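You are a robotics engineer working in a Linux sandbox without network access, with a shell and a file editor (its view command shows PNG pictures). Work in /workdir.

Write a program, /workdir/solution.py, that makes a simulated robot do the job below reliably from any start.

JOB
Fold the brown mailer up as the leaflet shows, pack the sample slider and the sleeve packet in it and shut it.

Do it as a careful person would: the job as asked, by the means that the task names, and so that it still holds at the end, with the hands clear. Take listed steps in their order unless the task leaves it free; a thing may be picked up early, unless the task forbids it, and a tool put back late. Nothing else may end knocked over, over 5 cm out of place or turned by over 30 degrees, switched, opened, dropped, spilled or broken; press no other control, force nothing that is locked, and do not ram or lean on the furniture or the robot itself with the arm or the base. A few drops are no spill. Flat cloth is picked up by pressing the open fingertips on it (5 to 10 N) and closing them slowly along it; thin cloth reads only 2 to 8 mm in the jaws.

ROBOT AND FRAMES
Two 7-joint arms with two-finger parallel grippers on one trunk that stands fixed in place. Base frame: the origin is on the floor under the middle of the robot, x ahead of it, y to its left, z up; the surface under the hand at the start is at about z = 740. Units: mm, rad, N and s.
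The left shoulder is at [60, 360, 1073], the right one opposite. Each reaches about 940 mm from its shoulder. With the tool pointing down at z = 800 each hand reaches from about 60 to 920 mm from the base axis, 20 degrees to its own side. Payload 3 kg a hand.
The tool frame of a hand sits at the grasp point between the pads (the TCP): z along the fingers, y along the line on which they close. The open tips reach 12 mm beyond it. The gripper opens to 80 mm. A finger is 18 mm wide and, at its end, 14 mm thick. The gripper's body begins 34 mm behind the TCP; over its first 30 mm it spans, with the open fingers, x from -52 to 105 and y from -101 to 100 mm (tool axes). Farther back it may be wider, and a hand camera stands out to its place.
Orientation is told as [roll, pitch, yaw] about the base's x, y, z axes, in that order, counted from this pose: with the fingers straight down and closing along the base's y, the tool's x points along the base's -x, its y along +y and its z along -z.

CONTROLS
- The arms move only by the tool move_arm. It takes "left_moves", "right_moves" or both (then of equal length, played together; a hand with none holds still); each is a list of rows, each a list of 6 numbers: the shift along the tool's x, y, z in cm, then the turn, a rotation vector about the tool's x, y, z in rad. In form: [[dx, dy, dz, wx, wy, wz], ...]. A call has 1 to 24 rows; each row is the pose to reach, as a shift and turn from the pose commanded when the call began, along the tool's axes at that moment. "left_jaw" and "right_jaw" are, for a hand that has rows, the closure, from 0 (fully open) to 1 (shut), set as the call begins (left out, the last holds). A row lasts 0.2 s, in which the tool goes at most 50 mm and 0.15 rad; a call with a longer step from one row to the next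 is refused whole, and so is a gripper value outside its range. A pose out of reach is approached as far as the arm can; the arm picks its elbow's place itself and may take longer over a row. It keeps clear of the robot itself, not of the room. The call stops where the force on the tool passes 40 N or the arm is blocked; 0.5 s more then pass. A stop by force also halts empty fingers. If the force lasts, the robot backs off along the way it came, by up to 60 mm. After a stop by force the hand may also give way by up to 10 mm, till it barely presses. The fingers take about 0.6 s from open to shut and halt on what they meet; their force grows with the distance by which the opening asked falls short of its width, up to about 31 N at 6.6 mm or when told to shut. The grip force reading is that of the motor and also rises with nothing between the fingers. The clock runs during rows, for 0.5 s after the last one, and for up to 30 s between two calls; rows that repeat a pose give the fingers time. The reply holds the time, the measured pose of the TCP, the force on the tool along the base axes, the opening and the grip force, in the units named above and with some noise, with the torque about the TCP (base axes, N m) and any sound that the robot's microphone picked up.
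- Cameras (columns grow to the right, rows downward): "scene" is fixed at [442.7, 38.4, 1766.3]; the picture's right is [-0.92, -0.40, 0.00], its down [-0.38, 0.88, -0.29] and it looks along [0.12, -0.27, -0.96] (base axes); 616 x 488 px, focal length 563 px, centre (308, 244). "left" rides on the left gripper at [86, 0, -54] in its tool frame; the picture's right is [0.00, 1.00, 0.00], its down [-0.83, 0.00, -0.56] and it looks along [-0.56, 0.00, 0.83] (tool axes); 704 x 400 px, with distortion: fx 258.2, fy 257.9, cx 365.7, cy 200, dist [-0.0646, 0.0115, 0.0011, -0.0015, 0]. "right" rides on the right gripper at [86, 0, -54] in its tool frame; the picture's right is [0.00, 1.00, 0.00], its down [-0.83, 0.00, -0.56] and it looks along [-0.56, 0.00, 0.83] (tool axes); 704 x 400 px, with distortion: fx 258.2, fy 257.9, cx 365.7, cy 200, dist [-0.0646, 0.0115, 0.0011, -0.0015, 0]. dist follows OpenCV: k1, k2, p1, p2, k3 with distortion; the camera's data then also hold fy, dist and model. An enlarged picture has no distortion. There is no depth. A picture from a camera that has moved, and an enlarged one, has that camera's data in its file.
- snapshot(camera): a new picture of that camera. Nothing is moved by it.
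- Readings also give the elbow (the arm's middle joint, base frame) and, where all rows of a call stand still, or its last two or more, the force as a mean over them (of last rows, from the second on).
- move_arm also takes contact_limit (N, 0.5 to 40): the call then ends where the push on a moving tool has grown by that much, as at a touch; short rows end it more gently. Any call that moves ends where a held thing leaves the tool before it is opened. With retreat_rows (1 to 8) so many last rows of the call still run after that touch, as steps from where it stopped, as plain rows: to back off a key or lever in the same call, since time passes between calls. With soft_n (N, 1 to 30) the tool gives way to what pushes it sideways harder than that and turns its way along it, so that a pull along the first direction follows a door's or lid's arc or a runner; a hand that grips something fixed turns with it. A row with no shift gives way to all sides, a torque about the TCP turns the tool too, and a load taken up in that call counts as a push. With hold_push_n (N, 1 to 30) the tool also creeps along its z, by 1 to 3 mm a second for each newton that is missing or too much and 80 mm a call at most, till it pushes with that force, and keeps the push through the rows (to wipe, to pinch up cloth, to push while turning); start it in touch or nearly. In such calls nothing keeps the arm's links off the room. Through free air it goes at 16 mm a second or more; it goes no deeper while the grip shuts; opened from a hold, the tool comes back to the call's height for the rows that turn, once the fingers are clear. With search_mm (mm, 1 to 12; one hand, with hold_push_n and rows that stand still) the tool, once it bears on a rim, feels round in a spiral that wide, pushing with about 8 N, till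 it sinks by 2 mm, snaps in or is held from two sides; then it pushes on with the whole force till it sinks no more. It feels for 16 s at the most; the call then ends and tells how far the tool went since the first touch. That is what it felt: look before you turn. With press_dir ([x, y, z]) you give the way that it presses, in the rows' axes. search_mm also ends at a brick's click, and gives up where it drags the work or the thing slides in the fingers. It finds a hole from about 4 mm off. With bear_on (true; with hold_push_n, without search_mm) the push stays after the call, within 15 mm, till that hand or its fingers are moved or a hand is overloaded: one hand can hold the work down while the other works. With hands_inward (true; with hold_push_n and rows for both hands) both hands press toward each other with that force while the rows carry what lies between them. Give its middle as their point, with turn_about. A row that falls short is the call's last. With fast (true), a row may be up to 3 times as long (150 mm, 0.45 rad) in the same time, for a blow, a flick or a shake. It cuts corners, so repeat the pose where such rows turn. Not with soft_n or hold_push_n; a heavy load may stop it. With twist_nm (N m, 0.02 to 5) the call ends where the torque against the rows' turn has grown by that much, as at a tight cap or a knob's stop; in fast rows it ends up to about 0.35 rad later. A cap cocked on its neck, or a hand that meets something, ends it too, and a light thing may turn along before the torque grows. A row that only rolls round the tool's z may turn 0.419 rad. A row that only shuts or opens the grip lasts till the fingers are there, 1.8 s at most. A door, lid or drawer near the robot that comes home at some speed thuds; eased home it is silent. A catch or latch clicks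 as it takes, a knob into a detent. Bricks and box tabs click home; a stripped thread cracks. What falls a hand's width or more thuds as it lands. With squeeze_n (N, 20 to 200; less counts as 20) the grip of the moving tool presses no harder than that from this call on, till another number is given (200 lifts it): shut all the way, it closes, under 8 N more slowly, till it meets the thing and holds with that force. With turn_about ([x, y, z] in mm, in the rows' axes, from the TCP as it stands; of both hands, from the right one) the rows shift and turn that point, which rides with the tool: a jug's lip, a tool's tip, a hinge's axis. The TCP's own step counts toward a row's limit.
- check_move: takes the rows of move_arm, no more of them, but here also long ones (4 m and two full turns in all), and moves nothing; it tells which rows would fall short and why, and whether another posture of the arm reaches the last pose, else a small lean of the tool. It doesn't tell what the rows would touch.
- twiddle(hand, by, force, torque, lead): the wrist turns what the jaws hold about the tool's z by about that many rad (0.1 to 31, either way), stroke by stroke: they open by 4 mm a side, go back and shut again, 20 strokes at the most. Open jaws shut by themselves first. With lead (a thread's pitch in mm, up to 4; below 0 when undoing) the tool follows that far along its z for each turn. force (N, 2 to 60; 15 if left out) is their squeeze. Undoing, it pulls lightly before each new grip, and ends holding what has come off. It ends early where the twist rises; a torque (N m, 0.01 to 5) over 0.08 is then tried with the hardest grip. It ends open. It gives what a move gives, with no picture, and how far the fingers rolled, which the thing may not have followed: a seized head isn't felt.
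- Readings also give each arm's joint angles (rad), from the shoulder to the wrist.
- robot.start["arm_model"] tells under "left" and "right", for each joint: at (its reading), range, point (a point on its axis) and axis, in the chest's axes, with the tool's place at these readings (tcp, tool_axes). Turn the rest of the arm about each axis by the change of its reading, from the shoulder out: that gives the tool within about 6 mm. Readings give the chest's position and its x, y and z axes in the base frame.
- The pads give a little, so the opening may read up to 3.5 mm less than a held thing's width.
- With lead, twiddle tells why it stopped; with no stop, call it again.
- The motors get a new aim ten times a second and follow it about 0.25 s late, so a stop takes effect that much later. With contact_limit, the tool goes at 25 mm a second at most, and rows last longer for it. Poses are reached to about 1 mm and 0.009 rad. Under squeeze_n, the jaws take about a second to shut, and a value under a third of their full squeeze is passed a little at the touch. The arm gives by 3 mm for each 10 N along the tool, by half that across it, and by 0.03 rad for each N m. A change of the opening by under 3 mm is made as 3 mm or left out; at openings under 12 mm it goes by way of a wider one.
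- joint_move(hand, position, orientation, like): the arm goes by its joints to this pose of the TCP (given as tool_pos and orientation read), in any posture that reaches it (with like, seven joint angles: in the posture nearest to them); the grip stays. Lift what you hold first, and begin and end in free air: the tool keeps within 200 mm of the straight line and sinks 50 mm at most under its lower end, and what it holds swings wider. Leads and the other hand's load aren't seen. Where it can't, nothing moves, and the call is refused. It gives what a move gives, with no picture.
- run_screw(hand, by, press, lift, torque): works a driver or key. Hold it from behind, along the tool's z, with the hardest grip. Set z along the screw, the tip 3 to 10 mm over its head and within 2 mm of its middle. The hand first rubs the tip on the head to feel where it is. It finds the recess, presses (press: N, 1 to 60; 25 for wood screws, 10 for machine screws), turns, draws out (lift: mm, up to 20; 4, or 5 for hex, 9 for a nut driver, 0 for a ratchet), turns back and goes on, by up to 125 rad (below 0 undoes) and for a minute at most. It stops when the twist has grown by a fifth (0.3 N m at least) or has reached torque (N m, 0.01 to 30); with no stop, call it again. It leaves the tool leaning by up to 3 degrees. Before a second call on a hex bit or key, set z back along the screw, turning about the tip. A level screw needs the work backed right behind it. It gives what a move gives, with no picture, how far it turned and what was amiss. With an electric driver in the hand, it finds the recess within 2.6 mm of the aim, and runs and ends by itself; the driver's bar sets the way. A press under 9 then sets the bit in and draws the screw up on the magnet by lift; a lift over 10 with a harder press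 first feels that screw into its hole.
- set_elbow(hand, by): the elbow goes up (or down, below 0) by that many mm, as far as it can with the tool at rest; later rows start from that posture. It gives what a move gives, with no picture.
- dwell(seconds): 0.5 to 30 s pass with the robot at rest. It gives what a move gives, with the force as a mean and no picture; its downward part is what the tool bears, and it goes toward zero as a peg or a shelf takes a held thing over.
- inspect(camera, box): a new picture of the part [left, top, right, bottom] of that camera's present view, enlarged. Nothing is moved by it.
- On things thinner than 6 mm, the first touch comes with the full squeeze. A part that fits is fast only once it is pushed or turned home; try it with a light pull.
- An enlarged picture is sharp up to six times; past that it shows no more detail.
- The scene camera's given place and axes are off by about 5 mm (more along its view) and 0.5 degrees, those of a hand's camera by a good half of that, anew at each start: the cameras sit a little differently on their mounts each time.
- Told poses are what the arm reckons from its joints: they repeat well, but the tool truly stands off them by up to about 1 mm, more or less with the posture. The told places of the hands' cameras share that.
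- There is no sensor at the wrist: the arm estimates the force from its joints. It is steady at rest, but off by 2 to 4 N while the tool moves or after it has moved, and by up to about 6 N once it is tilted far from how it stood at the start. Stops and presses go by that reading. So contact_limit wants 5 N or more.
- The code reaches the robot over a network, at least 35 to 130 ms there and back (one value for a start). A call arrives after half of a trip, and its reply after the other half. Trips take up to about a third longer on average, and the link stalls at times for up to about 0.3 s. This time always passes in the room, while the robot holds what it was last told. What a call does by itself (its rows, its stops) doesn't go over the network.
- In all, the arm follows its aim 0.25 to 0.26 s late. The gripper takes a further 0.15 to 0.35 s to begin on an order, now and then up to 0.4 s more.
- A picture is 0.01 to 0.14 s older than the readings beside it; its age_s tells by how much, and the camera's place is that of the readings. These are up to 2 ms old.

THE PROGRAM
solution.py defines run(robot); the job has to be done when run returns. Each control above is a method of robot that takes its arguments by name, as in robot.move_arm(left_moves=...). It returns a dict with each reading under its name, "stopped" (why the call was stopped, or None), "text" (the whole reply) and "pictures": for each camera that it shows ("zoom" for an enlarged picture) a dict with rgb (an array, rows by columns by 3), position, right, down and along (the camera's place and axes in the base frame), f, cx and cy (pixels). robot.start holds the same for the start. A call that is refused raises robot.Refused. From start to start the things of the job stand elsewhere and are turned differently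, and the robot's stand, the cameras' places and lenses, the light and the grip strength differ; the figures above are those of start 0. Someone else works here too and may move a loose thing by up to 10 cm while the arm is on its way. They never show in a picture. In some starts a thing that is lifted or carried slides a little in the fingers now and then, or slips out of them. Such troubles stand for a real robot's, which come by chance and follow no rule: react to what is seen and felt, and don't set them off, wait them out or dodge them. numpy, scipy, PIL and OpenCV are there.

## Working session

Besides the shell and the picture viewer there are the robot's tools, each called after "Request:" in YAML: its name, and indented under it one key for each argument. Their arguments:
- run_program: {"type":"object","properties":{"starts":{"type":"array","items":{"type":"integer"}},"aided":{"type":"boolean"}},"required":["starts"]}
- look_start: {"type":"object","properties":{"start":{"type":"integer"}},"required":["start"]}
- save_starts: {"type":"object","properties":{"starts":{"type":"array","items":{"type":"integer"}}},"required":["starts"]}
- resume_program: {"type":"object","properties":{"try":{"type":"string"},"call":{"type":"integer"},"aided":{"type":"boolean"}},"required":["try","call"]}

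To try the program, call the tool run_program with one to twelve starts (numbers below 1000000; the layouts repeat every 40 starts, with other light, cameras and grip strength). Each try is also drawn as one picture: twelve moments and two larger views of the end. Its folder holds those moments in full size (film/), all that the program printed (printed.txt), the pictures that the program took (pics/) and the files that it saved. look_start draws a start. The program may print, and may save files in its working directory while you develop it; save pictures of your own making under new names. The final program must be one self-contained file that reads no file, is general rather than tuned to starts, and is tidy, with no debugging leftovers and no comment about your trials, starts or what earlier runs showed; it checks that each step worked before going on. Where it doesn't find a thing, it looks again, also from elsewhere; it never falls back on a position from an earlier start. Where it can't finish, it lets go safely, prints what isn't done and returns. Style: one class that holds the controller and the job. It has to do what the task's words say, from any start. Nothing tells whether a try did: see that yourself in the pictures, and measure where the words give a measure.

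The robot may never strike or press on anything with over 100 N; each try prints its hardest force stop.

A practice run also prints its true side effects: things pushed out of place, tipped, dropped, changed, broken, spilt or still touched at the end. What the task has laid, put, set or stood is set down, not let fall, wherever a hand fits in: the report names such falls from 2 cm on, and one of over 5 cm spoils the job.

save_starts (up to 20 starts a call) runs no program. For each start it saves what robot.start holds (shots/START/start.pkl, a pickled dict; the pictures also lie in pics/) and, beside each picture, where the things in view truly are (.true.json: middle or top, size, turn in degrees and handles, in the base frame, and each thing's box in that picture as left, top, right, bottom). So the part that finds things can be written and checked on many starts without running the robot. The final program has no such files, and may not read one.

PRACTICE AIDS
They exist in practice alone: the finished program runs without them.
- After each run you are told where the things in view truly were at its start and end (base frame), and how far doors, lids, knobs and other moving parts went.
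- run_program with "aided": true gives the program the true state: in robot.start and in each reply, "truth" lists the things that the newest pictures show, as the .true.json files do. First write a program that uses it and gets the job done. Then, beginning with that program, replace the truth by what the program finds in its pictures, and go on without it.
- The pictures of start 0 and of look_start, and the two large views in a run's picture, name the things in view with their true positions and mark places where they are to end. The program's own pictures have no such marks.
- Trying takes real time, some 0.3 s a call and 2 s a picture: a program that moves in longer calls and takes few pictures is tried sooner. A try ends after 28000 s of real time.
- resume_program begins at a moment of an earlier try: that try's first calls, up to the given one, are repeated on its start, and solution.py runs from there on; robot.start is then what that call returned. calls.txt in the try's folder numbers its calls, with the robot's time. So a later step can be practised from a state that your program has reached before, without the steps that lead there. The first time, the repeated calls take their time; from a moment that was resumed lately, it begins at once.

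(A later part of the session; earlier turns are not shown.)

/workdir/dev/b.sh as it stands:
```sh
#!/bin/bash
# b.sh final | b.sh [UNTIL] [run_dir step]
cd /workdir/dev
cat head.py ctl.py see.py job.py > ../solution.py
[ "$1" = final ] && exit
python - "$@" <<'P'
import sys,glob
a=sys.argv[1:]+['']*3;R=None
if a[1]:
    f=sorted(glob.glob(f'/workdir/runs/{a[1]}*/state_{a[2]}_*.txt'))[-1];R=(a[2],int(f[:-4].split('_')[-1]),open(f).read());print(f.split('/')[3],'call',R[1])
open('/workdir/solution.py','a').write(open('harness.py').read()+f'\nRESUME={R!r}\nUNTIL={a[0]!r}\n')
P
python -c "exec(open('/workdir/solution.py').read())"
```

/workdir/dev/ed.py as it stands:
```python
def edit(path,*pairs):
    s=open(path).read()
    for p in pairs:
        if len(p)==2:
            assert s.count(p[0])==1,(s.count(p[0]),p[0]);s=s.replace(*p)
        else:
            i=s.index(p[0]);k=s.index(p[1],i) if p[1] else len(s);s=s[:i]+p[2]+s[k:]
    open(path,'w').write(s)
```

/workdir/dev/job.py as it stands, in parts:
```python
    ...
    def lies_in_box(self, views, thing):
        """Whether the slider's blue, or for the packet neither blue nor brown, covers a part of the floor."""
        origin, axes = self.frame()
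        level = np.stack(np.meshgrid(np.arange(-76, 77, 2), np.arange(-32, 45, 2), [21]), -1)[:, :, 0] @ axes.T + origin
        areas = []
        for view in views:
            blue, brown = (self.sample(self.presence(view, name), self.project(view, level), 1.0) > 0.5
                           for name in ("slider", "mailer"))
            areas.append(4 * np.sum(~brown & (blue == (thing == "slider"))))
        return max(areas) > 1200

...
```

```bash
cd /workdir; sed -n 361,700p dev/job.py; cat dev/harness.py; cat dev/sum.sh
```

```text
    def fold_ears(self, s):
        """Sweep one side's two ears inward with a fingertip and hold each until its crease has set."""
        def sweeping(x, y, z, pitch):
            return reaching((x, y, z), facing(FORWARD, np.clip((110 - x) / 5, 0, 10), pitch), (0, 46.5, 8))

        def front(x, y, z=32):
            return sweeping(x, y, z, 0)

        def back(x, y, z=33):
            return sweeping(x, y, z, 22)

        def behind(x, y, z=28):
            return reaching((x, y, z), facing(OUTWARD, 38), (0, -21.5, 8))

        self.approach(s, front(165, -80, 100))
        self.stroke(s, [front(*p) for p in ((165, -80), (141, -75), (139, -50), (129, -35), (115, -25), (102, -18),
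                                            (87, -14), (73, -17), (60, -21), (50, -26))], step=10)
        self.wait(3)
        self.stroke(s, [front(*p) for p in ((60, -21), (78, -20), (98, -22), (125, -22), (190, -22, 90))], step=15)
        self.stroke(s, [behind(190, 88, 90)], 30)
        self.confirm([self.view(s)], {**self.box, HAND[s] + " front ear": 91})
        self.stroke(s, [behind(*p) for p in ((170, 88), (132, 88), (132, 60), (125, 40), (111, 20), (140, 30),
                                             (180, 40))], step=12)
        self.stroke(s, [behind(200, 30, 80), back(175, 30, 70)], 80)
        self.stroke(s, [back(*p) for p in ((158, 30), (155, 60), (138, 58), (124, 40), (106, 24), (92, 20), (78, 22),
                                           (62, 30), (52, 38))], step=10)
        self.wait(3)
        self.stroke(s, [back(*p) for p in ((62, 30), (78, 22), (102, 18), (125, 18), (190, 20, 90))], step=15)
        self.inspect(**{HAND[s] + "_back_ear": (91, 2)})

    def tilt_front(self, wall):
        """Turn the held front wall about its crease to this angle."""
        start = self.here(self.holder)
        turn = 90 - np.degrees(np.arcsin(-start[1][2, 1])) - wall
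        count = int(abs(turn) / 4) + 1
        self.stroke(self.holder, [turned(start, "x", turn * (i + 1) / count, (0, -54, 0)) for i in range(count)])
        self.box["front"] = wall

    def hand_over(self, s, x, depth, wall):
        """This hand takes the front wall and the other lets go."""
        if self.holder != s:
            self.tilt_front(wall)
            grip = self.on_front(x, depth, wall, 5)
            self.approach(s, shifted(grip, 15, 0, 80))
            self.jaws(s, 16)
            self.stroke(s, [self.on_front(x, 85, wall, 5), grip], step=10)
            self.pinch(s, "front wall")
            self.holder, old = s, self.here(-s)
            self.jaws(-s, 16)
            self.stroke(-s, [shifted(old, 0, 0, 60), shifted(old, 150, 0, 110)])
            self.bear(s)
        self.inspect()

    @staticmethod
    def lower_tip(x, z, lean, opening):
        """A hand that closes across a side wall, with the end of its outer finger at x and z."""
        return reaching((x, 0, z), facing(FORWARD, lean), (0, -opening / 2, TIP[2]))

    def raise_side(self, s):
        """Tip the box to get a fingertip under a side, and fold the outer wall up."""
        def tip(x, z):
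            return self.lower_tip(x, z, 40, 80)

        def arc(angle, radius=110):
            c, n = cos_sin(angle)
            return tip(93.3 + radius * c + 2 * n, 1.5 + radius * n - 2 * c)

        self.clicks = 0
        grip = self.to_box(-s, self.pose(-s))[0], self.here(-s)[1]
        self.approach(s, tip(260, 80))
        self.stroke(-s, [turned(grip, "y", angle, (93.3, 0, 0)) for angle in (0, 2, 4, 6, 8)])
        self.stroke(s, [tip(250, 16), tip(205, 16)], step=15)
        self.stroke(-s, [turned(grip, "y", angle, (93.3, 0, 0)) for angle in (6, 4, 2, 0)])
        self.bear(-s, 12)
        self.stroke(s, [arc(angle) for angle in (20, 35, 50, 65, 80, 95)], step=15)
        self.wait(2)
        self.stroke(s, [arc(75), arc(55, 112), tip(185, 130), tip(240, 130)], step=20)
        self.inspect(**{HAND[s] + "_outer": (46, 8)})

    def square_up(self, s):
        """Pull the back wall upright by a lid wing and lean the holding hand in, so that its palm keeps
        the back ear down."""
        def hook(x, y, z=135):
            return reaching((x, y, z), facing(INWARD, 72), (0, 40, 8))

        reach = 47
        for _ in range(4):
            self.tilt_front(85)
            self.approach(s, hook(190, 130))
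            self.stroke(s, [hook(112, 130), hook(112, reach)], step=12)
            self.tilt_front(92.5)
            self.bear(-s, 14)
            self.stroke(s, [hook(112, 153), hook(112, 115), hook(190, 115)], step=12)
            self.inspect(back=(88, 8), lid=(-1, 2), front=(91.5, 1))
            if 85.5 < self.box["back"] < 90:
                return
            reach += np.clip(2 * (self.box["back"] - 88), -5, 5)
        raise Setback("the back wall does not stay upright")

    def roll_side(self, s):
        """Roll the inner wall over the ears and press its two tabs into the floor."""
        tip = self.lower_tip
        if self.clicks < 2:
            self.approach(s, tip(240, 130, 55, 42))
            self.stroke(s, [tip(240, 50, 55, 42)], 42)
            self.stroke(s, [tip(*p, 42) for p in ((190, 41, 55), (96, 41, 55), (95.5, 40, 40), (95.5, 40, 12),
                                                  (95.5, 36, 0), (95.5, 23, 0))], step=10, turn=4.6)
            for opening in (32, 22):
                self.stroke(s, [tip(95.5, 23, 0, opening)], opening, hold=3, may_stop=True)
            for height in (12, 10, 9, 9):
                if self.clicks < 2:
                    self.clamp_side(s)
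                    self.loosen(s)
                    self.stroke(s, [tip(95, height, 0, 9.8)], step=1.3, may_stop=True)
                    self.stroke(s, [tip(95, 23, 0, 9.8)], step=4, may_stop=True)
            self.jaws(s, 24)
            self.stroke(s, [tip(95, 100, 0, 9.8), tip(200, 130, 0, 9.8)])
        if self.clicks < 2:
            raise Setback(f"the {HAND[s]} wall's tabs did not click home")
        self.box.update({HAND[s] + " " + name: angle for name, angle in (
            ("outer", 90), ("top", 81), ("inner", 99), ("front ear", 90), ("back ear", 90))}, back=89)
        self.tilt_front(89.5)
        self.bear(-s)
        self.inspect()

    def clamp_side(self, s):
        """Squeeze the inner wall against the outer one, and rock the hand where the tabs drag on the floor."""
        self.bear(-s, 12)
        self.stroke(s, [self.lower_tip(95, 23, 0, min(self.gap(s), 16))], 0, hold=6, may_stop=True, squeeze_n=20)
        for lean in (2, 4, 6, 8, 10):
            if self.gap(s) > 10:
                self.stroke(s, [self.lower_tip(95, 23, lean, self.gap(s))], hold=1, may_stop=True)
        self.stroke(s, [self.lower_tip(95, 23, 0, 9.8)], turn=2, may_stop=True)
        self.bear(-s, 12)

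    def loosen(self, s):
        """Hold a side wall so lightly that the fingers slide down it until the palm presses on its top."""
        opening = 8.8
        for _ in range(5):
            self.play({s: [self.aim[s]]}, 15, hold=1, may_stop=True, squeeze_n=200)
            self.play({s: [self.aim[s]]}, opening, hold=4, may_stop=True)
            if self.gap(s) > 10.3:
                opening -= 0.5
            elif self.readings[HAND[s] + "_gripper_force"] > 9:
                opening += 0.5
            else:
                return

    def take_front(self, s):
        """Grip the finished box by its front wall, coming in ahead of the lid's wings."""
        if self.holder == s:
            return
        grip = self.on_front(30, 50)
        self.approach(s, (vec(170, -112, 95), grip[1]))
        self.stroke(s, [shifted(grip, 0, -58, 41), shifted(grip, 0, -22, 38), shifted(grip, 0, -22, 0), grip], step=20)
        self.pinch(s, "front wall")
        self.holder = s
        self.bear(s)

    def let_go(self, **folds):
        """Let go of the finished box and look at it."""
        if self.holder:
            s, self.holder = self.holder, None
            grip = self.here(s)
            self.jaws(s, 80, hold=3)
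            self.stroke(s, [shifted(grip, 0, -22, 4), shifted(grip, 0, -22, 42), shifted(grip, 0, -58, 48)], step=20)
        self.inspect(**folds)

    def fold_wing(self, s):
        """Sweep a wing forward and in, then pinch it flat against the lid so that it stays square."""
        def finger(x, y, opening=48):
            return reaching((x, y, 124), facing(INWARD, 80), (0, -opening / 2, TIP[2]))

        self.take_front(-s)
        self.approach(s, finger(190, 105))
        self.jaws(s, 48)
        self.stroke(s, [finger(*p) for p in ((120, 100), (118, 50), (104, 32), (84, 24), (64, 23), (50, 32),
                                             (47, 36))], step=10)
        self.stroke(s, [finger(47, 43, 17)], 17, hold=3)
        self.wait(2.5)
        self.stroke(s, [finger(47, 36)], 48, hold=2)
        self.stroke(s, [finger(64, 23), finger(100, 23), finger(190, 23)], step=15)
        self.withdraw(s)
        self.let_go(**{HAND[s] + "_wing": (91, 6)})

    def turn_box(self, s):
        """Turn the box by its front wall so that its back faces the other hand."""
        self.take_front(s)
        self.bear(s, 3)
        start, origin, turn = self.aim[s], self.frame()[0], wrap(90 * s - 90 - self.box["yaw"])
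        shift = vec(max(490 - origin[0], 0), -origin[1], 0)
        self.play({s: [shifted(turned(start, "z", turn * t, origin), *shift * t) for t in np.arange(1, 16) / 15]})
        self.box.update(x=origin[0] + shift[0], y=0, yaw=wrap(self.box["yaw"] + turn))
        self.let_go()

    @staticmethod
    def along_tuck(lid, tuck, distance, off=0):
        """A point that far along the tuck from its crease, and off its middle plane to the outside."""
        (cl, sl), (c, n) = cos_sin(lid), cos_sin(lid + tuck)
        return vec(0, 54 - 104.5 * sl - distance * n + off * c, 64.5 + 104.5 * cl + distance * c + off * n)

    def fold_tuck(self, s):
        def grip(lid, tuck, distance=52):
            return self.along_tuck(lid, tuck, distance), facing(INWARD, 0, lid + tuck)

        self.approach(s, grip(0, 0, 110))
        self.stroke(s, [grip(0, 0)], step=15)
        self.pinch(s, "tuck")
        self.stroke(s, [grip(-min(6, angle / 5), angle) for angle in range(7, 92, 7)])
        self.wait(9)
        if not self.holds_card(s):
            raise Setback("the tuck slipped out of the fingers")
        self.stroke(s, [grip(-4, angle) for angle in range(85, 50, -8)])
        self.jaws(s, 48)
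        self.box["tuck"] = 53
        self.stroke(s, [grip(-4, 53, 110)], step=15)

    def back_up(self, s):
        """Set two fingertips against the back wall, so that the box cannot slide away."""
        axes = rot("z", 90) @ facing(INWARD, 74)
        self.approach(s, (vec(0, 120, 90), axes), ELBOW_OUT)
        self.stroke(s, [(vec(0, 95, 52), axes), (vec(0, 68.3, 52), axes)], step=8)

    def close_lid(self, s):
        """Lower the lid with one fingertip curling the tuck in behind the front wall and the other on top."""
        opening = 32

        def straddle(lid, tuck, pitch=12):
            axes = facing(INWARD, 0, pitch)
            c, n = cos_sin(min(lid + tuck - pitch, 90))
            lid_normal = vec(0, *cos_sin(lid))
            root = self.along_tuck(lid, tuck, 0, CARD / 2)
            along = self.along_tuck(lid, tuck, 1, CARD / 2) - root
            deepest = (CARD / 2 - (root + opening * axes[:, 1] - [0, 54, 64.5]) @ lid_normal) / (along @ lid_normal)
            point = self.along_tuck(lid, tuck, min(38 - TIP[1] * n, deepest), CARD / 2 + TIP[1] * c)
            return reaching(point, axes, (0, -opening / 2, TIP[2]))

        def on_lid(lid, y, pitch=0):
            c, n = cos_sin(lid)
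            point = 0, y, 64.5 + ((54 - y) * c + CARD / 2) / n
            return reaching(point, facing(INWARD, 0, pitch), (0, opening / 2, TIP[2]))

        self.stroke(s, [shifted(straddle(0, 53), 0, -10, 45)], opening)
        self.stroke(s, [shifted(straddle(0, 53), 0, -6, 8)])
        self.stroke(s, [straddle(*p) for p in ((0, 53), (5, 59), (12, 70), (20, 82), (28, 93), (36, 103), (44, 112),
                                               (52, 119, 14), (58, 119, 18), (64, 114, 20), (70, 108, 20))], step=5)
        for point in ((72, -16, 12), (76, -22, 4), (82, -25), (87, -25), (92, -25)):
            self.stroke(s, [on_lid(*point)], step=3)
        self.wait(8)
        self.stroke(s, [shifted(self.here(s), 0, 0, 8), shifted(self.here(s), 0, 0, 70)], step=10)
        self.stroke(-s, [shifted(self.here(-s), 0, 40, 0), shifted(self.here(-s), 0, 70, 100)])

    def shut(self):
        self.back_up(RIGHT)
        if self.box["tuck"] < 40:
            self.fold_tuck(LEFT)
        self.close_lid(LEFT)
        self.inspect(lid=(90, 5), tuck=(90, 2))
        if self.box["lid"] < 84:
            raise Setback("the lid does not stay down")

    # The job

    def steps(self):
        return [("finding the blank", self.calibrate),
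                ("raising the front wall", self.raise_front),
                ("raising the back wall", self.raise_back),
                ("folding the left ears in", self.fold_ears, LEFT),
                ("changing to the left hand", self.hand_over, LEFT, 75, 29, 85),
                ("folding the right ears in", self.fold_ears, RIGHT),
                ("raising the right wall", self.raise_side, RIGHT),
                ("squaring the back wall", self.square_up, RIGHT),
                ("locking the right wall", self.roll_side, RIGHT),
                ("changing to the right hand", self.hand_over, RIGHT, 70, 50, 90),
                ("raising the left wall", self.raise_side, LEFT),
                ("locking the left wall", self.roll_side, LEFT),
                ("letting the box stand", self.let_go),
                ("packing the slider", self.pack, "slider"),
                ("packing the sleeve packet", self.pack, "packet"),
                ("folding the left wing", self.fold_wing, LEFT),
                ("folding the right wing", self.fold_wing, RIGHT),
                ("turning the box", self.turn_box, LEFT),
                ("shutting the lid", self.shut)]

    def recover(self):
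        """Draw the working hands back, and look at the mailer afresh."""
        if self.holder and not self.holds_card(self.holder):
            self.holder = None
        for s in HAND:
            if s != self.holder:
                self.back_off(s)
        if self.holder:
            self.bear(self.holder)
        if self.box_begun():
            self.inspect()

    def box_begun(self):
        return "mailer" in self.things and self.box.get("front", 0) > 20

    def attempt(self, step, *arguments):
        for _ in range(2):
            try:
                return step(*arguments)
            except Setback as setback:
                print(f"Trying again: {setback}.")
                self.recover()
        return step(*arguments)

    def run(self):
        steps = self.steps()
        try:
            while steps:
                self.attempt(*steps[0][1:])
                steps.pop(0)
            print("The mailer is folded, packed and shut.")
        except (Setback, self.robot.Refused) as trouble:
            for s in HAND:
                self.back_off(s)
            print(f"Stopped: {trouble}. Not done: {', '.join(step[0] for step in steps)}.")


def run(robot):
    Packer(robot).run()


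# ---- development harness
import pickle, traceback, base64, zlib
SHORT=lambda k:k.replace('brown mailer ','').replace('wall top','top').replace(' wall','').replace(' flap','').replace('lid wing','wing').replace('brown ','').replace('sample ','').replace('sleeve ','')
ABBR=lambda k:k.replace('right ','R').replace('left ','L').replace('front ear','fe').replace('back ear','be')
class Counting:
    def __init__(s,r,n): s.r=r;s.n=n;s.start=r.start;s.Refused=r.Refused
    def __getattr__(s,k):
        def f(**a):
            out=getattr(s.r,k)(**a);s.n+=1;return out
        return f
class Dev(Packer):
    def __init__(s,robot,n=0):
        s.T={};s.grip=0;s.seen={};s.saved=[];super().__init__(Counting(robot,n));s.keep(dict(robot.start,text=''))
    def log(s,*a): open('dev.txt','a').write('#%d t%.0f '%(s.robot.n,s.readings['time'])+' '.join(map(str,a))+'\n')
    def keep(s,r):
        super().keep(r)
        for t in r.get('truth') or []: s.T[SHORT(t['name'])]=dict(t,at=s.readings['time'])
        s.grip=max(s.grip,r.get('right_gripper_force',0))
        if 'left_elbow' in r: open('log.txt','a').write(json.dumps(dict({k:r[k] for k in r if k.startswith(('left_','right_','time'))},n=s.robot.n,truth={SHORT(t['name']):t.get('now',t.get('centre',[])+[t.get('yaw')]) for t in r.get('truth') or []}))+'\n')
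        for l in r['text'].split('\n'):
            if l.startswith(('stopped','heard')) or 'short by' in l: s.log('  !',l[:170])
        return r
    def true(s,tag):
        A={k:v['now'] for k,v in s.T.items() if 'now' in v and abs(v['now']-s.seen.get(k,0))>1.5};s.seen.update(A)
        e=''
        if 'mailer' in s.T and 'mailer' in s.things:
            t=s.T['mailer'];d=s.frame()[1].T@(vec(*t['centre'])-s.frame()[0]);e='true-est(%.1f %.1f z%.0f %.1f)'%(*d,wrap(t['yaw']-s.box['yaw']))
        s.log(tag,e,' '.join('%s=%.0f'%(ABBR(k),v) for k,v in A.items()),*['%s%s'%(k[0].upper(),np.round(np.r_[s.frame()[1].T@(vec(*s.T[k]['centre'])-vec(*s.T['mailer']['centre'])),wrap(s.T[k]['yaw']-s.T['mailer']['yaw'],180)]).astype(int).tolist()) for k in ITEMS if k in s.T and tag.startswith(('pack','clear','shut'))])
    def view(s,h):
        v=super().view(h);s.saved.append(dict(view={k:x for k,x in v.items() if k!='rgb'},n=s.robot.n,truth=dict(s.T),state=dict(s.things.get('mailer',{})),mount=dict(s.mount),balance=dict(s.balance),edge=s.edge,holder=s.holder));pickle.dump(s.saved,open('views.pkl','wb'));return v
    def fit(s,*a,**k):
        r=super().fit(*a,**k);s.share=r[1];return r
    def sticks_out(s,*a):
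        r=super().sticks_out(*a)
        if r>0.15 or 'front ear' in a[2]: s.log('    sticks',a[2],'%.2f'%r)
        return r
    def inspect(s,*a,**k):
        r=super().inspect(*a,**k)
        s.note=' '.join('%s~%.0f(%s)'%(ABBR(n),v,'%.0f'%s.T[n]['now'] if n in s.T else '?') for n,v in s.box.items() if n not in LOOSE and (n.replace(' ','_') in k or (n in s.T and abs(v-s.T[n]['now'])>4)))+' sh%.2f'%s.share;return r
    def glance(s,h):
        r=super().glance(h);s.true('    glance %s %.2f'%(r,s.share));return r
    def recover(s):
        e=sys.exc_info()[1];s.true('RETRY %r at %s'%(e,TB(e)));super().recover()
    def dump(s,name):
        open('state_%s_%d.txt'%(name,s.robot.n),'w').write(base64.b64encode(zlib.compress(pickle.dumps({k:v for k,v in vars(s).items() if k not in('robot','readings','saved','T')}))).decode())
import json,sys
TB=lambda e:' > '.join('%s:%d'%(t.name,t.lineno) for t in traceback.extract_tb(e.__traceback__) if t.name not in('g','run','f','attempt'))
def _wrap(name):
    f=getattr(Dev,name)
    def g(s,*a,**k):
        r=f(s,*a,**k);s.true(name+' '+' '.join(str(x) for x in a if isinstance(x,(int,str))));return r
    g.__name__=name;setattr(Dev,name,g)
for _n in 'herd pick_up'.split(): _wrap(_n)
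NAME=lambda st:st[1].__name__+({1:'R',-1:'L'}.get(st[2],st[2]) if len(st)>2 else '')
def run(robot):
    c=Dev(robot,RESUME[1] if RESUME else 0);steps=c.steps();c.note=''
    if RESUME:
        vars(c).update(pickle.loads(zlib.decompress(base64.b64decode(RESUME[2]))));steps=steps[[NAME(f) for f in steps].index(RESUME[0]):]
    try:
        for f in steps:
            c.dump(NAME(f));c.attempt(*f[1:]);c.true(NAME(f)+' '+c.note);c.note=''
            if NAME(f)==UNTIL: break
        print('OK');c.log('OK grip',c.grip,'edge',c.edge)
    except Exception as e:
        m='FAILED %r at %s'%(e,TB(e));c.true(m+' grip %.0f'%c.grip);print(m[:200])
#!/bin/bash
cd /workdir/runs; for d in ${1}*; do echo "${d#*_}: $(grep -h "RETRY\|FAILED\|OK grip\|glance False\|stopped\|short\|sticks.* 0\.[2-9]" $d/dev.txt | grep -v "left the tool\|changed by as much" | cut -c1-${2:-170} | tr '\n' '|') clicks@$(grep -h click $d/dev.txt | cut -d' ' -f1 | tr '\n' ' ') $(grep -h "^#[0-9]* t[0-9]* shut" $d/dev.txt | sed 's/.*) //')"; done
```

```bash
cd /workdir/dev; python - <<'P'
from ed import edit
edit('job.py',('return max(areas) > 1200','return max(areas) > (1200 if thing == "slider" else 4500)'))
P
cd /workdir; dev/b.sh
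```

```text
(no output)
```

Request:
run_program:
  starts: [0,10,12,39,15,17,19,21,22,23,26,27]
  aided: true

```text
start 0: the program ran to its end; ended at 800 s after 422 calls; force stops 0; side effects: none; picture: runs/073_start0/film.png
truly, at the start (base frame, mm): brown mailer middle [585.0, -96.0, 741.0], turned -168.0 degrees; sample slider middle [597.0, 146.0, 749.0], turned -123.0 degrees; brown mailer inside top [586.0, -100.0, 743.0], turned -168.0 degrees; sleeve packet middle [521.0, -442.0, 749.0], turned -85.0 degrees; brown mailer front wall middle [567.0, -13.0, 741.0], turned to 0.0 degrees (shut 90.0, open 0.0); brown mailer left front ear middle [679.0, 10.0, 741.0], turned to -0.0 degrees (shut 90.0, open 0.0); brown mailer tuck flap middle [639.0, -340.0, 741.0], turned to -0.0 degrees (shut 90.0, open 0.0); brown mailer right lid wing middle [519.0, -284.0, 741.0], turned to 0.0 degrees (shut 90.0, open 0.0); brown mailer lid middle [622.0, -262.0, 741.0], turned to -0.0 degrees (shut 90.0, open 0.0); brown mailer right front ear middle [456.0, -38.0, 741.0], turned to -0.0 degrees (shut 90.0, open 0.0); brown mailer back wall middle [604.0, -180.0, 741.0], turned to -0.0 degrees (shut 90.0, open 0.0); brown mailer right back ear middle [492.0, -203.0, 741.0], turned to 0.0 degrees (shut 90.0, open 0.0); brown mailer left lid wing middle [724.0, -240.0, 741.0], turned to 0.0 degrees (shut 90.0, open 0.0); brown mailer left outer wall middle [708.0, -70.0, 741.0], turned to -0.0 degrees (shut 90.0, open 0.0); brown mailer left wall top middle [742.0, -62.0, 741.0], turned to 0.0 degrees (shut 90.0, open 0.0); brown mailer left inner wall middle [775.0, -55.0, 741.0], turned to 0.0 degrees (shut 90.0, open 0.0)
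truly, at the end (base frame, mm): brown mailer right wall top middle [399.0, 3.0, 805.0], turned to 79.9 degrees (shut 90.0, open 0.0); brown mailer lid middle [489.0, 2.0, 803.0], turned to 90.9 degrees (shut 90.0, open 0.0); brown mailer front wall middle [489.0, 57.0, 773.0], turned to 89.4 degrees (shut 90.0, open 0.0); brown mailer tuck flap middle [489.0, 54.0, 773.0], turned to 88.7 degrees (shut 90.0, open 0.0); brown mailer back wall middle [489.0, -51.0, 773.0], turned to 90.9 degrees (shut 90.0, open 0.0); brown mailer right lid wing middle [407.0, 2.0, 780.0], turned to 90.1 degrees (shut 90.0, open 0.0); brown mailer right inner wall middle [403.0, 3.0, 775.0], turned to 99.3 degrees (shut 90.0, open 0.0); brown mailer right outer wall middle [395.0, 3.0, 773.0], turned to 89.6 degrees (shut 90.0, open 0.0); brown mailer left wall top middle [579.0, 3.0, 805.0], turned to 87.9 degrees (shut 90.0, open 0.0); brown mailer left inner wall middle [575.0, 3.0, 774.0], turned to 91.4 degrees (shut 90.0, open 0.0); brown mailer left outer wall middle [582.0, 3.0, 773.0], turned to 89.6 degrees (shut 90.0, open 0.0)
truly, parts that move: brown mailer front wall turns from 90 (shut) to 0 (open) degrees: 0 at the start, -3.9 to 95.7 on the way, 89.4 at the end; brown mailer left front ear turns from 90 (shut) to 0 (open) degrees: -0 at the start, -0 to 160.3 on the way, 89.5 at the end; brown mailer tuck flap turns from 90 (shut) to 0 (open) degrees: -0 at the start, -0 to 105.1 on the way, 88.7 at the end; brown mailer right lid wing turns from 90 (shut) to 0 (open) degrees: 0 at the start, -1.3 to 158.3 on the way, 90.1 at the end; brown mailer lid turns from 90 (shut) to 0 (open) degrees: -0 at the start, -4.5 to 90.9 on the way, 90.9 at the end; brown mailer right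 front ear turns from 90 (shut) to 0 (open) degrees: -0 at the start, -0 to 158.8 on the way, 89.5 at the end; brown mailer back wall turns from 90 (shut) to 0 (open) degrees: -0 at the start, -0 to 137.7 on the way, 90.9 at the end; brown mailer right back ear turns from 90 (shut) to 0 (open) degrees: 0 at the start, -0.4 to 157.6 on the way, 89.5 at the end
OK

start 10: the program ran to its end; ended at 858 s after 437 calls; force stops 0; side effects: none; picture: runs/073_start10/film.png
truly, at the start (base frame, mm): brown mailer middle [578.0, -39.0, 741.0], turned 147.0 degrees; sample slider middle [610.0, 168.0, 749.0], turned -96.0 degrees; brown mailer inside top [575.0, -42.0, 743.0], turned 147.0 degrees; sleeve packet middle [494.0, -410.0, 749.0], turned 8.0 degrees; brown mailer tuck flap middle [440.0, -247.0, 741.0], turned to -0.0 degrees (shut 90.0, open 0.0); brown mailer lid middle [484.0, -180.0, 741.0], turned to -0.0 degrees (shut 90.0, open 0.0); brown mailer right front ear middle [529.0, 94.0, 741.0], turned to -0.0 degrees (shut 90.0, open 0.0); brown mailer front wall middle [625.0, 32.0, 741.0], turned to 0.0 degrees (shut 90.0, open 0.0); brown mailer left lid wing middle [572.0, -238.0, 741.0], turned to 0.0 degrees (shut 90.0, open 0.0); brown mailer right lid wing middle [396.0, -122.0, 741.0], turned to 0.0 degrees (shut 90.0, open 0.0); brown mailer right outer wall middle [473.0, 30.0, 741.0], turned to -0.0 degrees (shut 90.0, open 0.0); brown mailer back wall middle [530.0, -110.0, 741.0], turned to -0.0 degrees (shut 90.0, open 0.0); brown mailer right wall top middle [444.0, 49.0, 741.0], turned to -0.0 degrees (shut 90.0, open 0.0); brown mailer right inner wall middle [416.0, 68.0, 741.0], turned to 0.0 degrees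 (shut 90.0, open 0.0); brown mailer left back ear middle [626.0, -172.0, 741.0], turned to 0.0 degrees (shut 90.0, open 0.0); brown mailer left front ear middle [719.0, -31.0, 741.0], turned to -0.0 degrees (shut 90.0, open 0.0)
truly, at the end (base frame, mm): brown mailer right wall top middle [401.0, 2.0, 805.0], turned to 79.0 degrees (shut 90.0, open 0.0); brown mailer lid middle [491.0, 2.0, 803.0], turned to 91.2 degrees (shut 90.0, open 0.0); brown mailer front wall middle [491.0, 57.0, 773.0], turned to 89.5 degrees (shut 90.0, open 0.0); brown mailer tuck flap middle [491.0, 54.0, 773.0], turned to 88.3 degrees (shut 90.0, open 0.0); brown mailer back wall middle [491.0, -51.0, 773.0], turned to 90.8 degrees (shut 90.0, open 0.0); brown mailer right lid wing middle [409.0, 1.0, 779.0], turned to 90.6 degrees (shut 90.0, open 0.0); brown mailer right outer wall middle [397.0, 2.0, 773.0], turned to 89.7 degrees (shut 90.0, open 0.0); brown mailer left wall top middle [581.0, 3.0, 805.0], turned to 85.4 degrees (shut 90.0, open 0.0); brown mailer left inner wall middle [577.0, 3.0, 774.0], turned to 93.9 degrees (shut 90.0, open 0.0); brown mailer left outer wall middle [584.0, 3.0, 773.0], turned to 89.6 degrees (shut 90.0, open 0.0)
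truly, parts that move: brown mailer tuck flap turns from 90 (shut) to 0 (open) degrees: -0 at the start, -0 to 105.9 on the way, 88.3 at the end; brown mailer lid turns from 90 (shut) to 0 (open) degrees: -0 at the start, -4.5 to 91.2 on the way, 91.2 at the end; brown mailer right front ear turns from 90 (shut) to 0 (open) degrees: -0 at the start, -0 to 156.7 on the way, 89.5 at the end; brown mailer front wall turns from 90 (shut) to 0 (open) degrees: 0 at the start, -3.9 to 97.8 on the way, 89.5 at the end; brown mailer left lid wing turns from 90 (shut) to 0 (open) degrees: 0 at the start, -0.2 to 158.3 on the way, 90.7 at the end; brown mailer right lid wing turns from 90 (shut) to 0 (open) degrees: 0 at the start, -1.3 to 157.6 on the way, 90.6 at the end; brown mailer right outer wall turns from 90 (shut) to 0 (open) degrees: -0 at the start, -2.7 to 90.3 on the way, 89.7 at the end; brown mailer back wall turns from 90 (shut) to 0 (open) degrees: -0 at the start, -0 to 137.8 on the way, 90.8 at the end
OK

start 12: the program ran to its end; ended at 888 s after 461 calls; force stops 0; side effects: none; picture: runs/073_start12/film.png
truly, at the start (base frame, mm): brown mailer middle [583.0, 60.0, 741.0], turned 70.0 degrees; sample slider middle [728.0, 445.0, 749.0], turned 144.0 degrees; brown mailer inside top [579.0, 61.0, 743.0], turned 70.0 degrees; sleeve packet middle [585.0, -235.0, 749.0], turned -30.0 degrees; brown mailer right inner wall middle [648.0, 243.0, 741.0], turned to 0.0 degrees (shut 90.0, open 0.0); brown mailer right wall top middle [637.0, 211.0, 741.0], turned to 0.0 degrees (shut 90.0, open 0.0); brown mailer right outer wall middle [625.0, 178.0, 741.0], turned to -0.0 degrees (shut 90.0, open 0.0); brown mailer right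 back ear middle [542.0, 195.0, 741.0], turned to 0.0 degrees (shut 90.0, open 0.0); brown mailer right front ear middle [700.0, 139.0, 741.0], turned to -0.0 degrees (shut 90.0, open 0.0); brown mailer left wall top middle [530.0, -91.0, 741.0], turned to 0.0 degrees (shut 90.0, open 0.0); brown mailer left inner wall middle [518.0, -123.0, 741.0], turned to 0.0 degrees (shut 90.0, open 0.0); brown mailer left outer wall middle [541.0, -58.0, 741.0], turned to -0.0 degrees (shut 90.0, open 0.0); brown mailer right lid wing middle [458.0, 216.0, 741.0], turned to 0.0 degrees (shut 90.0, open 0.0); brown mailer left front ear middle [624.0, -75.0, 741.0], turned to -0.0 degrees (shut 90.0, open 0.0); brown mailer left back ear middle [466.0, -19.0, 741.0], turned to 0.0 degrees (shut 90.0, open 0.0); brown mailer back wall middle [502.0, 88.0, 741.0], turned to -0.0 degrees (shut 90.0, open 0.0)
truly, at the end (base frame, mm): brown mailer right wall top middle [400.0, 5.0, 805.0], turned to 79.1 degrees (shut 90.0, open 0.0); brown mailer lid middle [490.0, 4.0, 802.0], turned to 91.5 degrees (shut 90.0, open 0.0); brown mailer front wall middle [490.0, 59.0, 773.0], turned to 89.6 degrees (shut 90.0, open 0.0); brown mailer tuck flap middle [490.0, 56.0, 772.0], turned to 88.1 degrees (shut 90.0, open 0.0); brown mailer back wall middle [490.0, -48.0, 773.0], turned to 90.8 degrees (shut 90.0, open 0.0); brown mailer right lid wing middle [409.0, 3.0, 779.0], turned to 90.7 degrees (shut 90.0, open 0.0); brown mailer right outer wall middle [397.0, 5.0, 773.0], turned to 89.7 degrees (shut 90.0, open 0.0); brown mailer left wall top middle [580.0, 5.0, 805.0], turned to 89.0 degrees (shut 90.0, open 0.0); brown mailer left inner wall middle [577.0, 5.0, 774.0], turned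 to 90.4 degrees (shut 90.0, open 0.0); brown mailer left outer wall middle [584.0, 5.0, 773.0], turned to 89.6 degrees (shut 90.0, open 0.0)
truly, parts that move: brown mailer right inner wall turns from 90 (shut) to 0 (open) degrees: 0 at the start, 0 to 111 on the way, 100.2 at the end; brown mailer right wall top turns from 90 (shut) to 0 (open) degrees: 0 at the start, 0 to 83.8 on the way, 79.1 at the end; brown mailer right outer wall turns from 90 (shut) to 0 (open) degrees: -0 at the start, -2.4 to 90.4 on the way, 89.7 at the end; brown mailer right back ear turns from 90 (shut) to 0 (open) degrees: 0 at the start, -0.2 to 160.6 on the way, 89.5 at the end; brown mailer right front ear turns from 90 (shut) to 0 (open) degrees: -0 at the start, -0 to 156.4 on the way, 89.5 at the end; brown mailer left wall top turns from 90 (shut) to 0 (open) degrees: 0 at the start, 0 to 99 on the way, 89 at the end; brown mailer left inner wall turns from 90 (shut) to 0 (open) degrees: 0 at the start, 0 to 106.9 on the way, 90.4 at the end; brown mailer left outer wall turns from 90 (shut) to 0 (open) degrees: -0 at the start, -0.1 to 90.4 on the way, 89.6 at the end
OK

start 39: the program ran to its end; ended at 813 s after 412 calls; force stops 0; side effects: none; picture: runs/073_start39/film.png
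truly, at the start (base frame, mm): brown mailer middle [407.0, -61.0, 741.0], turned -103.0 degrees; sample slider middle [437.0, 263.0, 749.0], turned 157.0 degrees; brown mailer inside top [411.0, -62.0, 743.0], turned -103.0 degrees; sleeve packet middle [516.0, -312.0, 749.0], turned 2.0 degrees; brown mailer right back ear middle [462.0, -191.0, 741.0], turned to 0.0 degrees (shut 90.0, open 0.0); brown mailer right wall top middle [370.0, -217.0, 741.0], turned to 0.0 degrees (shut 90.0, open 0.0); brown mailer right inner wall middle [362.0, -250.0, 741.0], turned to 0.0 degrees (shut 90.0, open 0.0); brown mailer right outer wall middle [378.0, -183.0, 741.0], turned to -0.0 degrees (shut 90.0, open 0.0); brown mailer right lid wing middle [548.0, -202.0, 741.0], turned to 0.0 degrees (shut 90.0, open 0.0); brown mailer back wall middle [490.0, -81.0, 741.0], turned to -0.0 degrees (shut 90.0, open 0.0); brown mailer right front ear middle [299.0, -152.0, 741.0], turned to -0.0 degrees (shut 90.0, open 0.0); brown mailer lid middle [572.0, -100.0, 741.0], turned to -0.0 degrees (shut 90.0, open 0.0); brown mailer tuck flap middle [650.0, -118.0, 741.0], turned to -0.0 degrees (shut 90.0, open 0.0); leaflet middle [881.0, 76.0, 873.0], turned -90.0 degrees; brown mailer left inner wall middle [451.0, 128.0, 741.0], turned to 0.0 degrees (shut 90.0, open 0.0); brown mailer front wall middle [324.0, -41.0, 741.0], turned to 0.0 degrees (shut 90.0, open 0.0)
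truly, at the end (base frame, mm): brown mailer right wall top middle [401.0, 4.0, 805.0], turned to 80.5 degrees (shut 90.0, open 0.0); brown mailer lid middle [492.0, 4.0, 803.0], turned to 91.2 degrees (shut 90.0, open 0.0); brown mailer front wall middle [491.0, 59.0, 773.0], turned to 89.4 degrees (shut 90.0, open 0.0); brown mailer tuck flap middle [491.0, 55.0, 773.0], turned to 88.4 degrees (shut 90.0, open 0.0); brown mailer back wall middle [492.0, -49.0, 773.0], turned to 90.9 degrees (shut 90.0, open 0.0); brown mailer right lid wing middle [410.0, 3.0, 779.0], turned to 90.8 degrees (shut 90.0, open 0.0); brown mailer right inner wall middle [405.0, 4.0, 775.0], turned to 98.8 degrees (shut 90.0, open 0.0); brown mailer right outer wall middle [398.0, 4.0, 773.0], turned to 89.6 degrees (shut 90.0, open 0.0); brown mailer left wall top middle [582.0, 4.0, 805.0], turned to 86.1 degrees (shut 90.0, open 0.0); brown mailer left inner wall middle [578.0, 4.0, 774.0], turned to 93.2 degrees (shut 90.0, open 0.0); brown mailer left outer wall middle [585.0, 4.0, 773.0], turned to 89.6 degrees (shut 90.0, open 0.0)
truly, parts that move: brown mailer right back ear turns from 90 (shut) to 0 (open) degrees: 0 at the start, -0.3 to 160.1 on the way, 89.5 at the end; brown mailer right wall top turns from 90 (shut) to 0 (open) degrees: 0 at the start, 0 to 82.5 on the way, 80.5 at the end; brown mailer right inner wall turns from 90 (shut) to 0 (open) degrees: 0 at the start, 0 to 110.4 on the way, 98.8 at the end; brown mailer right outer wall turns from 90 (shut) to 0 (open) degrees: -0 at the start, -2.5 to 90.4 on the way, 89.6 at the end; brown mailer right lid wing turns from 90 (shut) to 0 (open) degrees: 0 at the start, -1.3 to 158.9 on the way, 90.8 at the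 end; brown mailer back wall turns from 90 (shut) to 0 (open) degrees: -0 at the start, -0 to 137.6 on the way, 90.9 at the end; brown mailer right front ear turns from 90 (shut) to 0 (open) degrees: -0 at the start, -0 to 155.8 on the way, 89.5 at the end; brown mailer lid turns from 90 (shut) to 0 (open) degrees: -0 at the start, -4.6 to 91.2 on the way, 91.2 at the end
OK

start 15: the program ran to its end; ended at 780 s after 405 calls; force stops 0; side effects: none; picture: runs/073_start15/film.png
truly, at the start (base frame, mm): brown mailer middle [573.0, -17.0, 741.0], turned -125.0 degrees; sample slider middle [719.0, 275.0, 749.0], turned 156.0 degrees; brown mailer inside top [577.0, -19.0, 743.0], turned -125.0 degrees; sleeve packet middle [538.0, -444.0, 749.0], turned 171.0 degrees; brown mailer left front ear middle [570.0, 125.0, 741.0], turned to -0.0 degrees (shut 90.0, open 0.0); brown mailer right lid wing middle [651.0, -200.0, 741.0], turned to 0.0 degrees (shut 90.0, open 0.0); brown mailer right inner wall middle [461.0, -175.0, 741.0], turned to 0.0 degrees (shut 90.0, open 0.0); brown mailer right back ear middle [576.0, -158.0, 741.0], turned to 0.0 degrees (shut 90.0, open 0.0); brown mailer right wall top middle [481.0, -147.0, 741.0], turned to 0.0 degrees (shut 90.0, open 0.0); brown mailer left wall top middle [666.0, 114.0, 741.0], turned to 0.0 degrees (shut 90.0, open 0.0); brown mailer left inner wall middle [685.0, 142.0, 741.0], turned to 0.0 degrees (shut 90.0, open 0.0); brown mailer left outer wall middle [645.0, 85.0, 741.0], turned to -0.0 degrees (shut 90.0, open 0.0); brown mailer right outer wall middle [501.0, -119.0, 741.0], turned to -0.0 degrees (shut 90.0, open 0.0); brown mailer front wall middle [504.0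, 33.0, 741.0], turned to 0.0 degrees (shut 90.0, open 0.0); brown mailer lid middle [712.0, -115.0, 741.0], turned to -0.0 degrees (shut 90.0, open 0.0); brown mailer left back ear middle [708.0, 28.0, 741.0], turned to 0.0 degrees (shut 90.0, open 0.0)
truly, at the end (base frame, mm): brown mailer right wall top middle [429.0, 5.0, 805.0], turned to 78.9 degrees (shut 90.0, open 0.0); brown mailer lid middle [519.0, 3.0, 803.0], turned to 91.1 degrees (shut 90.0, open 0.0); brown mailer front wall middle [519.0, 58.0, 773.0], turned to 89.5 degrees (shut 90.0, open 0.0); brown mailer tuck flap middle [519.0, 55.0, 773.0], turned to 88.5 degrees (shut 90.0, open 0.0); brown mailer back wall middle [518.0, -50.0, 773.0], turned to 90.9 degrees (shut 90.0, open 0.0); brown mailer right lid wing middle [437.0, 4.0, 779.0], turned to 90.7 degrees (shut 90.0, open 0.0); brown mailer right outer wall middle [425.0, 5.0, 773.0], turned to 89.7 degrees (shut 90.0, open 0.0); brown mailer left wall top middle [609.0, 3.0, 805.0], turned to 87.2 degrees (shut 90.0, open 0.0); brown mailer left inner wall middle [605.0, 3.0, 774.0], turned to 92.2 degrees (shut 90.0, open 0.0); brown mailer left outer wall middle [612.0, 3.0, 773.0], turned to 89.6 degrees (shut 90.0, open 0.0)
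truly, parts that move: brown mailer left front ear turns from 90 (shut) to 0 (open) degrees: -0 at the start, -0 to 159.3 on the way, 89.5 at the end; brown mailer right lid wing turns from 90 (shut) to 0 (open) degrees: 0 at the start, -1.4 to 158.6 on the way, 90.7 at the end; brown mailer right inner wall turns from 90 (shut) to 0 (open) degrees: 0 at the start, 0 to 110.7 on the way, 100.3 at the end; brown mailer right back ear turns from 90 (shut) to 0 (open) degrees: 0 at the start, -0.4 to 159.6 on the way, 89.5 at the end; brown mailer right wall top turns from 90 (shut) to 0 (open) degrees: 0 at the start, 0 to 85.4 on the way, 78.9 at the end; brown mailer left wall top turns from 90 (shut) to 0 (open) degrees: 0 at the start, 0 to 99.2 on the way, 87.2 at the end; brown mailer left inner wall turns from 90 (shut) to 0 (open) degrees: 0 at the start, 0 to 107.3 on the way, 92.2 at the end; brown mailer left outer wall turns from 90 (shut) to 0 (open) degrees: -0 at the start, -0 to 90.4 on the way, 89.6 at the end
OK

start 17: the program ran to its end; ended at 706 s after 373 calls; force stops 0; side effects: none; picture: runs/073_start17/film.png
truly, at the start (base frame, mm): brown mailer middle [541.0, 48.0, 741.0], turned -121.0 degrees; sample slider middle [752.0, 159.0, 749.0], turned 124.0 degrees; brown mailer inside top [544.0, 46.0, 743.0], turned -121.0 degrees; sleeve packet middle [688.0, -312.0, 749.0], turned 154.0 degrees; brown mailer left front ear middle [527.0, 189.0, 741.0], turned to -0.0 degrees (shut 90.0, open 0.0); brown mailer left outer wall middle [605.0, 156.0, 741.0], turned to -0.0 degrees (shut 90.0, open 0.0); brown mailer left wall top middle [623.0, 186.0, 741.0], turned to 0.0 degrees (shut 90.0, open 0.0);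 brown mailer front wall middle [467.0, 92.0, 741.0], turned to 0.0 degrees (shut 90.0, open 0.0); brown mailer right lid wing middle [632.0, -129.0, 741.0], turned to 0.0 degrees (shut 90.0, open 0.0); brown mailer left inner wall middle [640.0, 215.0, 741.0], turned to 0.0 degrees (shut 90.0, open 0.0); brown mailer right back ear middle [555.0, -92.0, 741.0], turned to 0.0 degrees (shut 90.0, open 0.0); brown mailer left back ear middle [671.0, 103.0, 741.0], turned to 0.0 degrees (shut 90.0, open 0.0); brown mailer right wall top middle [459.0, -89.0, 741.0], turned to 0.0 degrees (shut 90.0, open 0.0); brown mailer right inner wall middle [441.0, -118.0, 741.0], turned to 0.0 degrees (shut 90.0, open 0.0); brown mailer right outer wall middle [477.0, -59.0, 741.0], turned to -0.0 degrees (shut 90.0, open 0.0); brown mailer lid middle [686.0, -38.0, 741.0], turned to -0.0 degrees (shut 90.0, open 0.0)
truly, at the end (base frame, mm): brown mailer middle [490.0, 1.0, 741.0], turned 180.0 degrees; sample slider middle [525.0, 0.0, 752.0], turned 90.0 degrees; brown mailer inside top [490.0, -3.0, 743.0], turned 180.0 degrees; sleeve packet middle [457.0, -3.0, 752.0], turned 91.0 degrees; brown mailer tuck flap middle [490.0, -58.0, 937.0], turned to 0.1 degrees (shut 90.0, open 0.0); brown mailer lid middle [490.0, -55.0, 857.0], turned to -1.1 degrees (shut 90.0, open 0.0); brown mailer left lid wing middle [571.0, -32.0, 858.0], turned to 92.1 degrees (shut 90.0, open 0.0); brown mailer right lid wing middle [409.0, -32.0, 858.0], turned to 91.4 degrees (shut 90.0, open 0.0); brown mailer back wall middle [490.0, -53.0, 773.0], turned to 89.4 degrees (shut 90.0, open 0.0); brown mailer right wall top middle [400.0, 1.0, 805.0], turned to 85.9 degrees (shut 90.0,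 open 0.0); brown mailer left wall top middle [581.0, 1.0, 805.0], turned to 88.5 degrees (shut 90.0, open 0.0); brown mailer front wall middle [490.0, 55.0, 773.0], turned to 90.1 degrees (shut 90.0, open 0.0); brown mailer left inner wall middle [577.0, 1.0, 774.0], turned to 90.8 degrees (shut 90.0, open 0.0); brown mailer right outer wall middle [397.0, 1.0, 773.0], turned to 89.6 degrees (shut 90.0, open 0.0); brown mailer left outer wall middle [584.0, 1.0, 773.0], turned to 89.6 degrees (shut 90.0, open 0.0)
truly, parts that move: brown mailer left front ear turns from 90 (shut) to 0 (open) degrees: -0 at the start, -0 to 159.4 on the way, 89.5 at the end; brown mailer left outer wall turns from 90 (shut) to 0 (open) degrees: -0 at the start, -0 to 90.4 on the way, 89.6 at the end; brown mailer left wall top turns from 90 (shut) to 0 (open) degrees: 0 at the start, 0 to 99.2 on the way, 88.5 at the end; brown mailer front wall turns from 90 (shut) to 0 (open) degrees: 0 at the start, -3.5 to 97.9 on the way, 90.1 at the end; brown mailer right lid wing turns from 90 (shut) to 0 (open) degrees: 0 at the start, -1.3 to 158.9 on the way, 91.4 at the end; brown mailer left inner wall turns from 90 (shut) to 0 (open) degrees: 0 at the start, 0 to 104.3 on the way, 90.8 at the end; brown mailer right back ear turns from 90 (shut) to 0 (open) degrees: 0 at the start, -0.2 to 158.2 on the way, 89.5 at the end; brown mailer left back ear turns from 90 (shut) to 0 (open) degrees: 0 at the start, 0 to 159 on the way, 89.5 at the end
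FAILED Refused('it found no way there; nothing moved') at shut:1137 > back_up:1104 > approach:257 > swing_arm:216 > call:67 > _answer:53

start 19: the program ran to its end; ended at 760 s after 382 calls; force stops 0; side effects: none; picture: runs/073_start19/film.png
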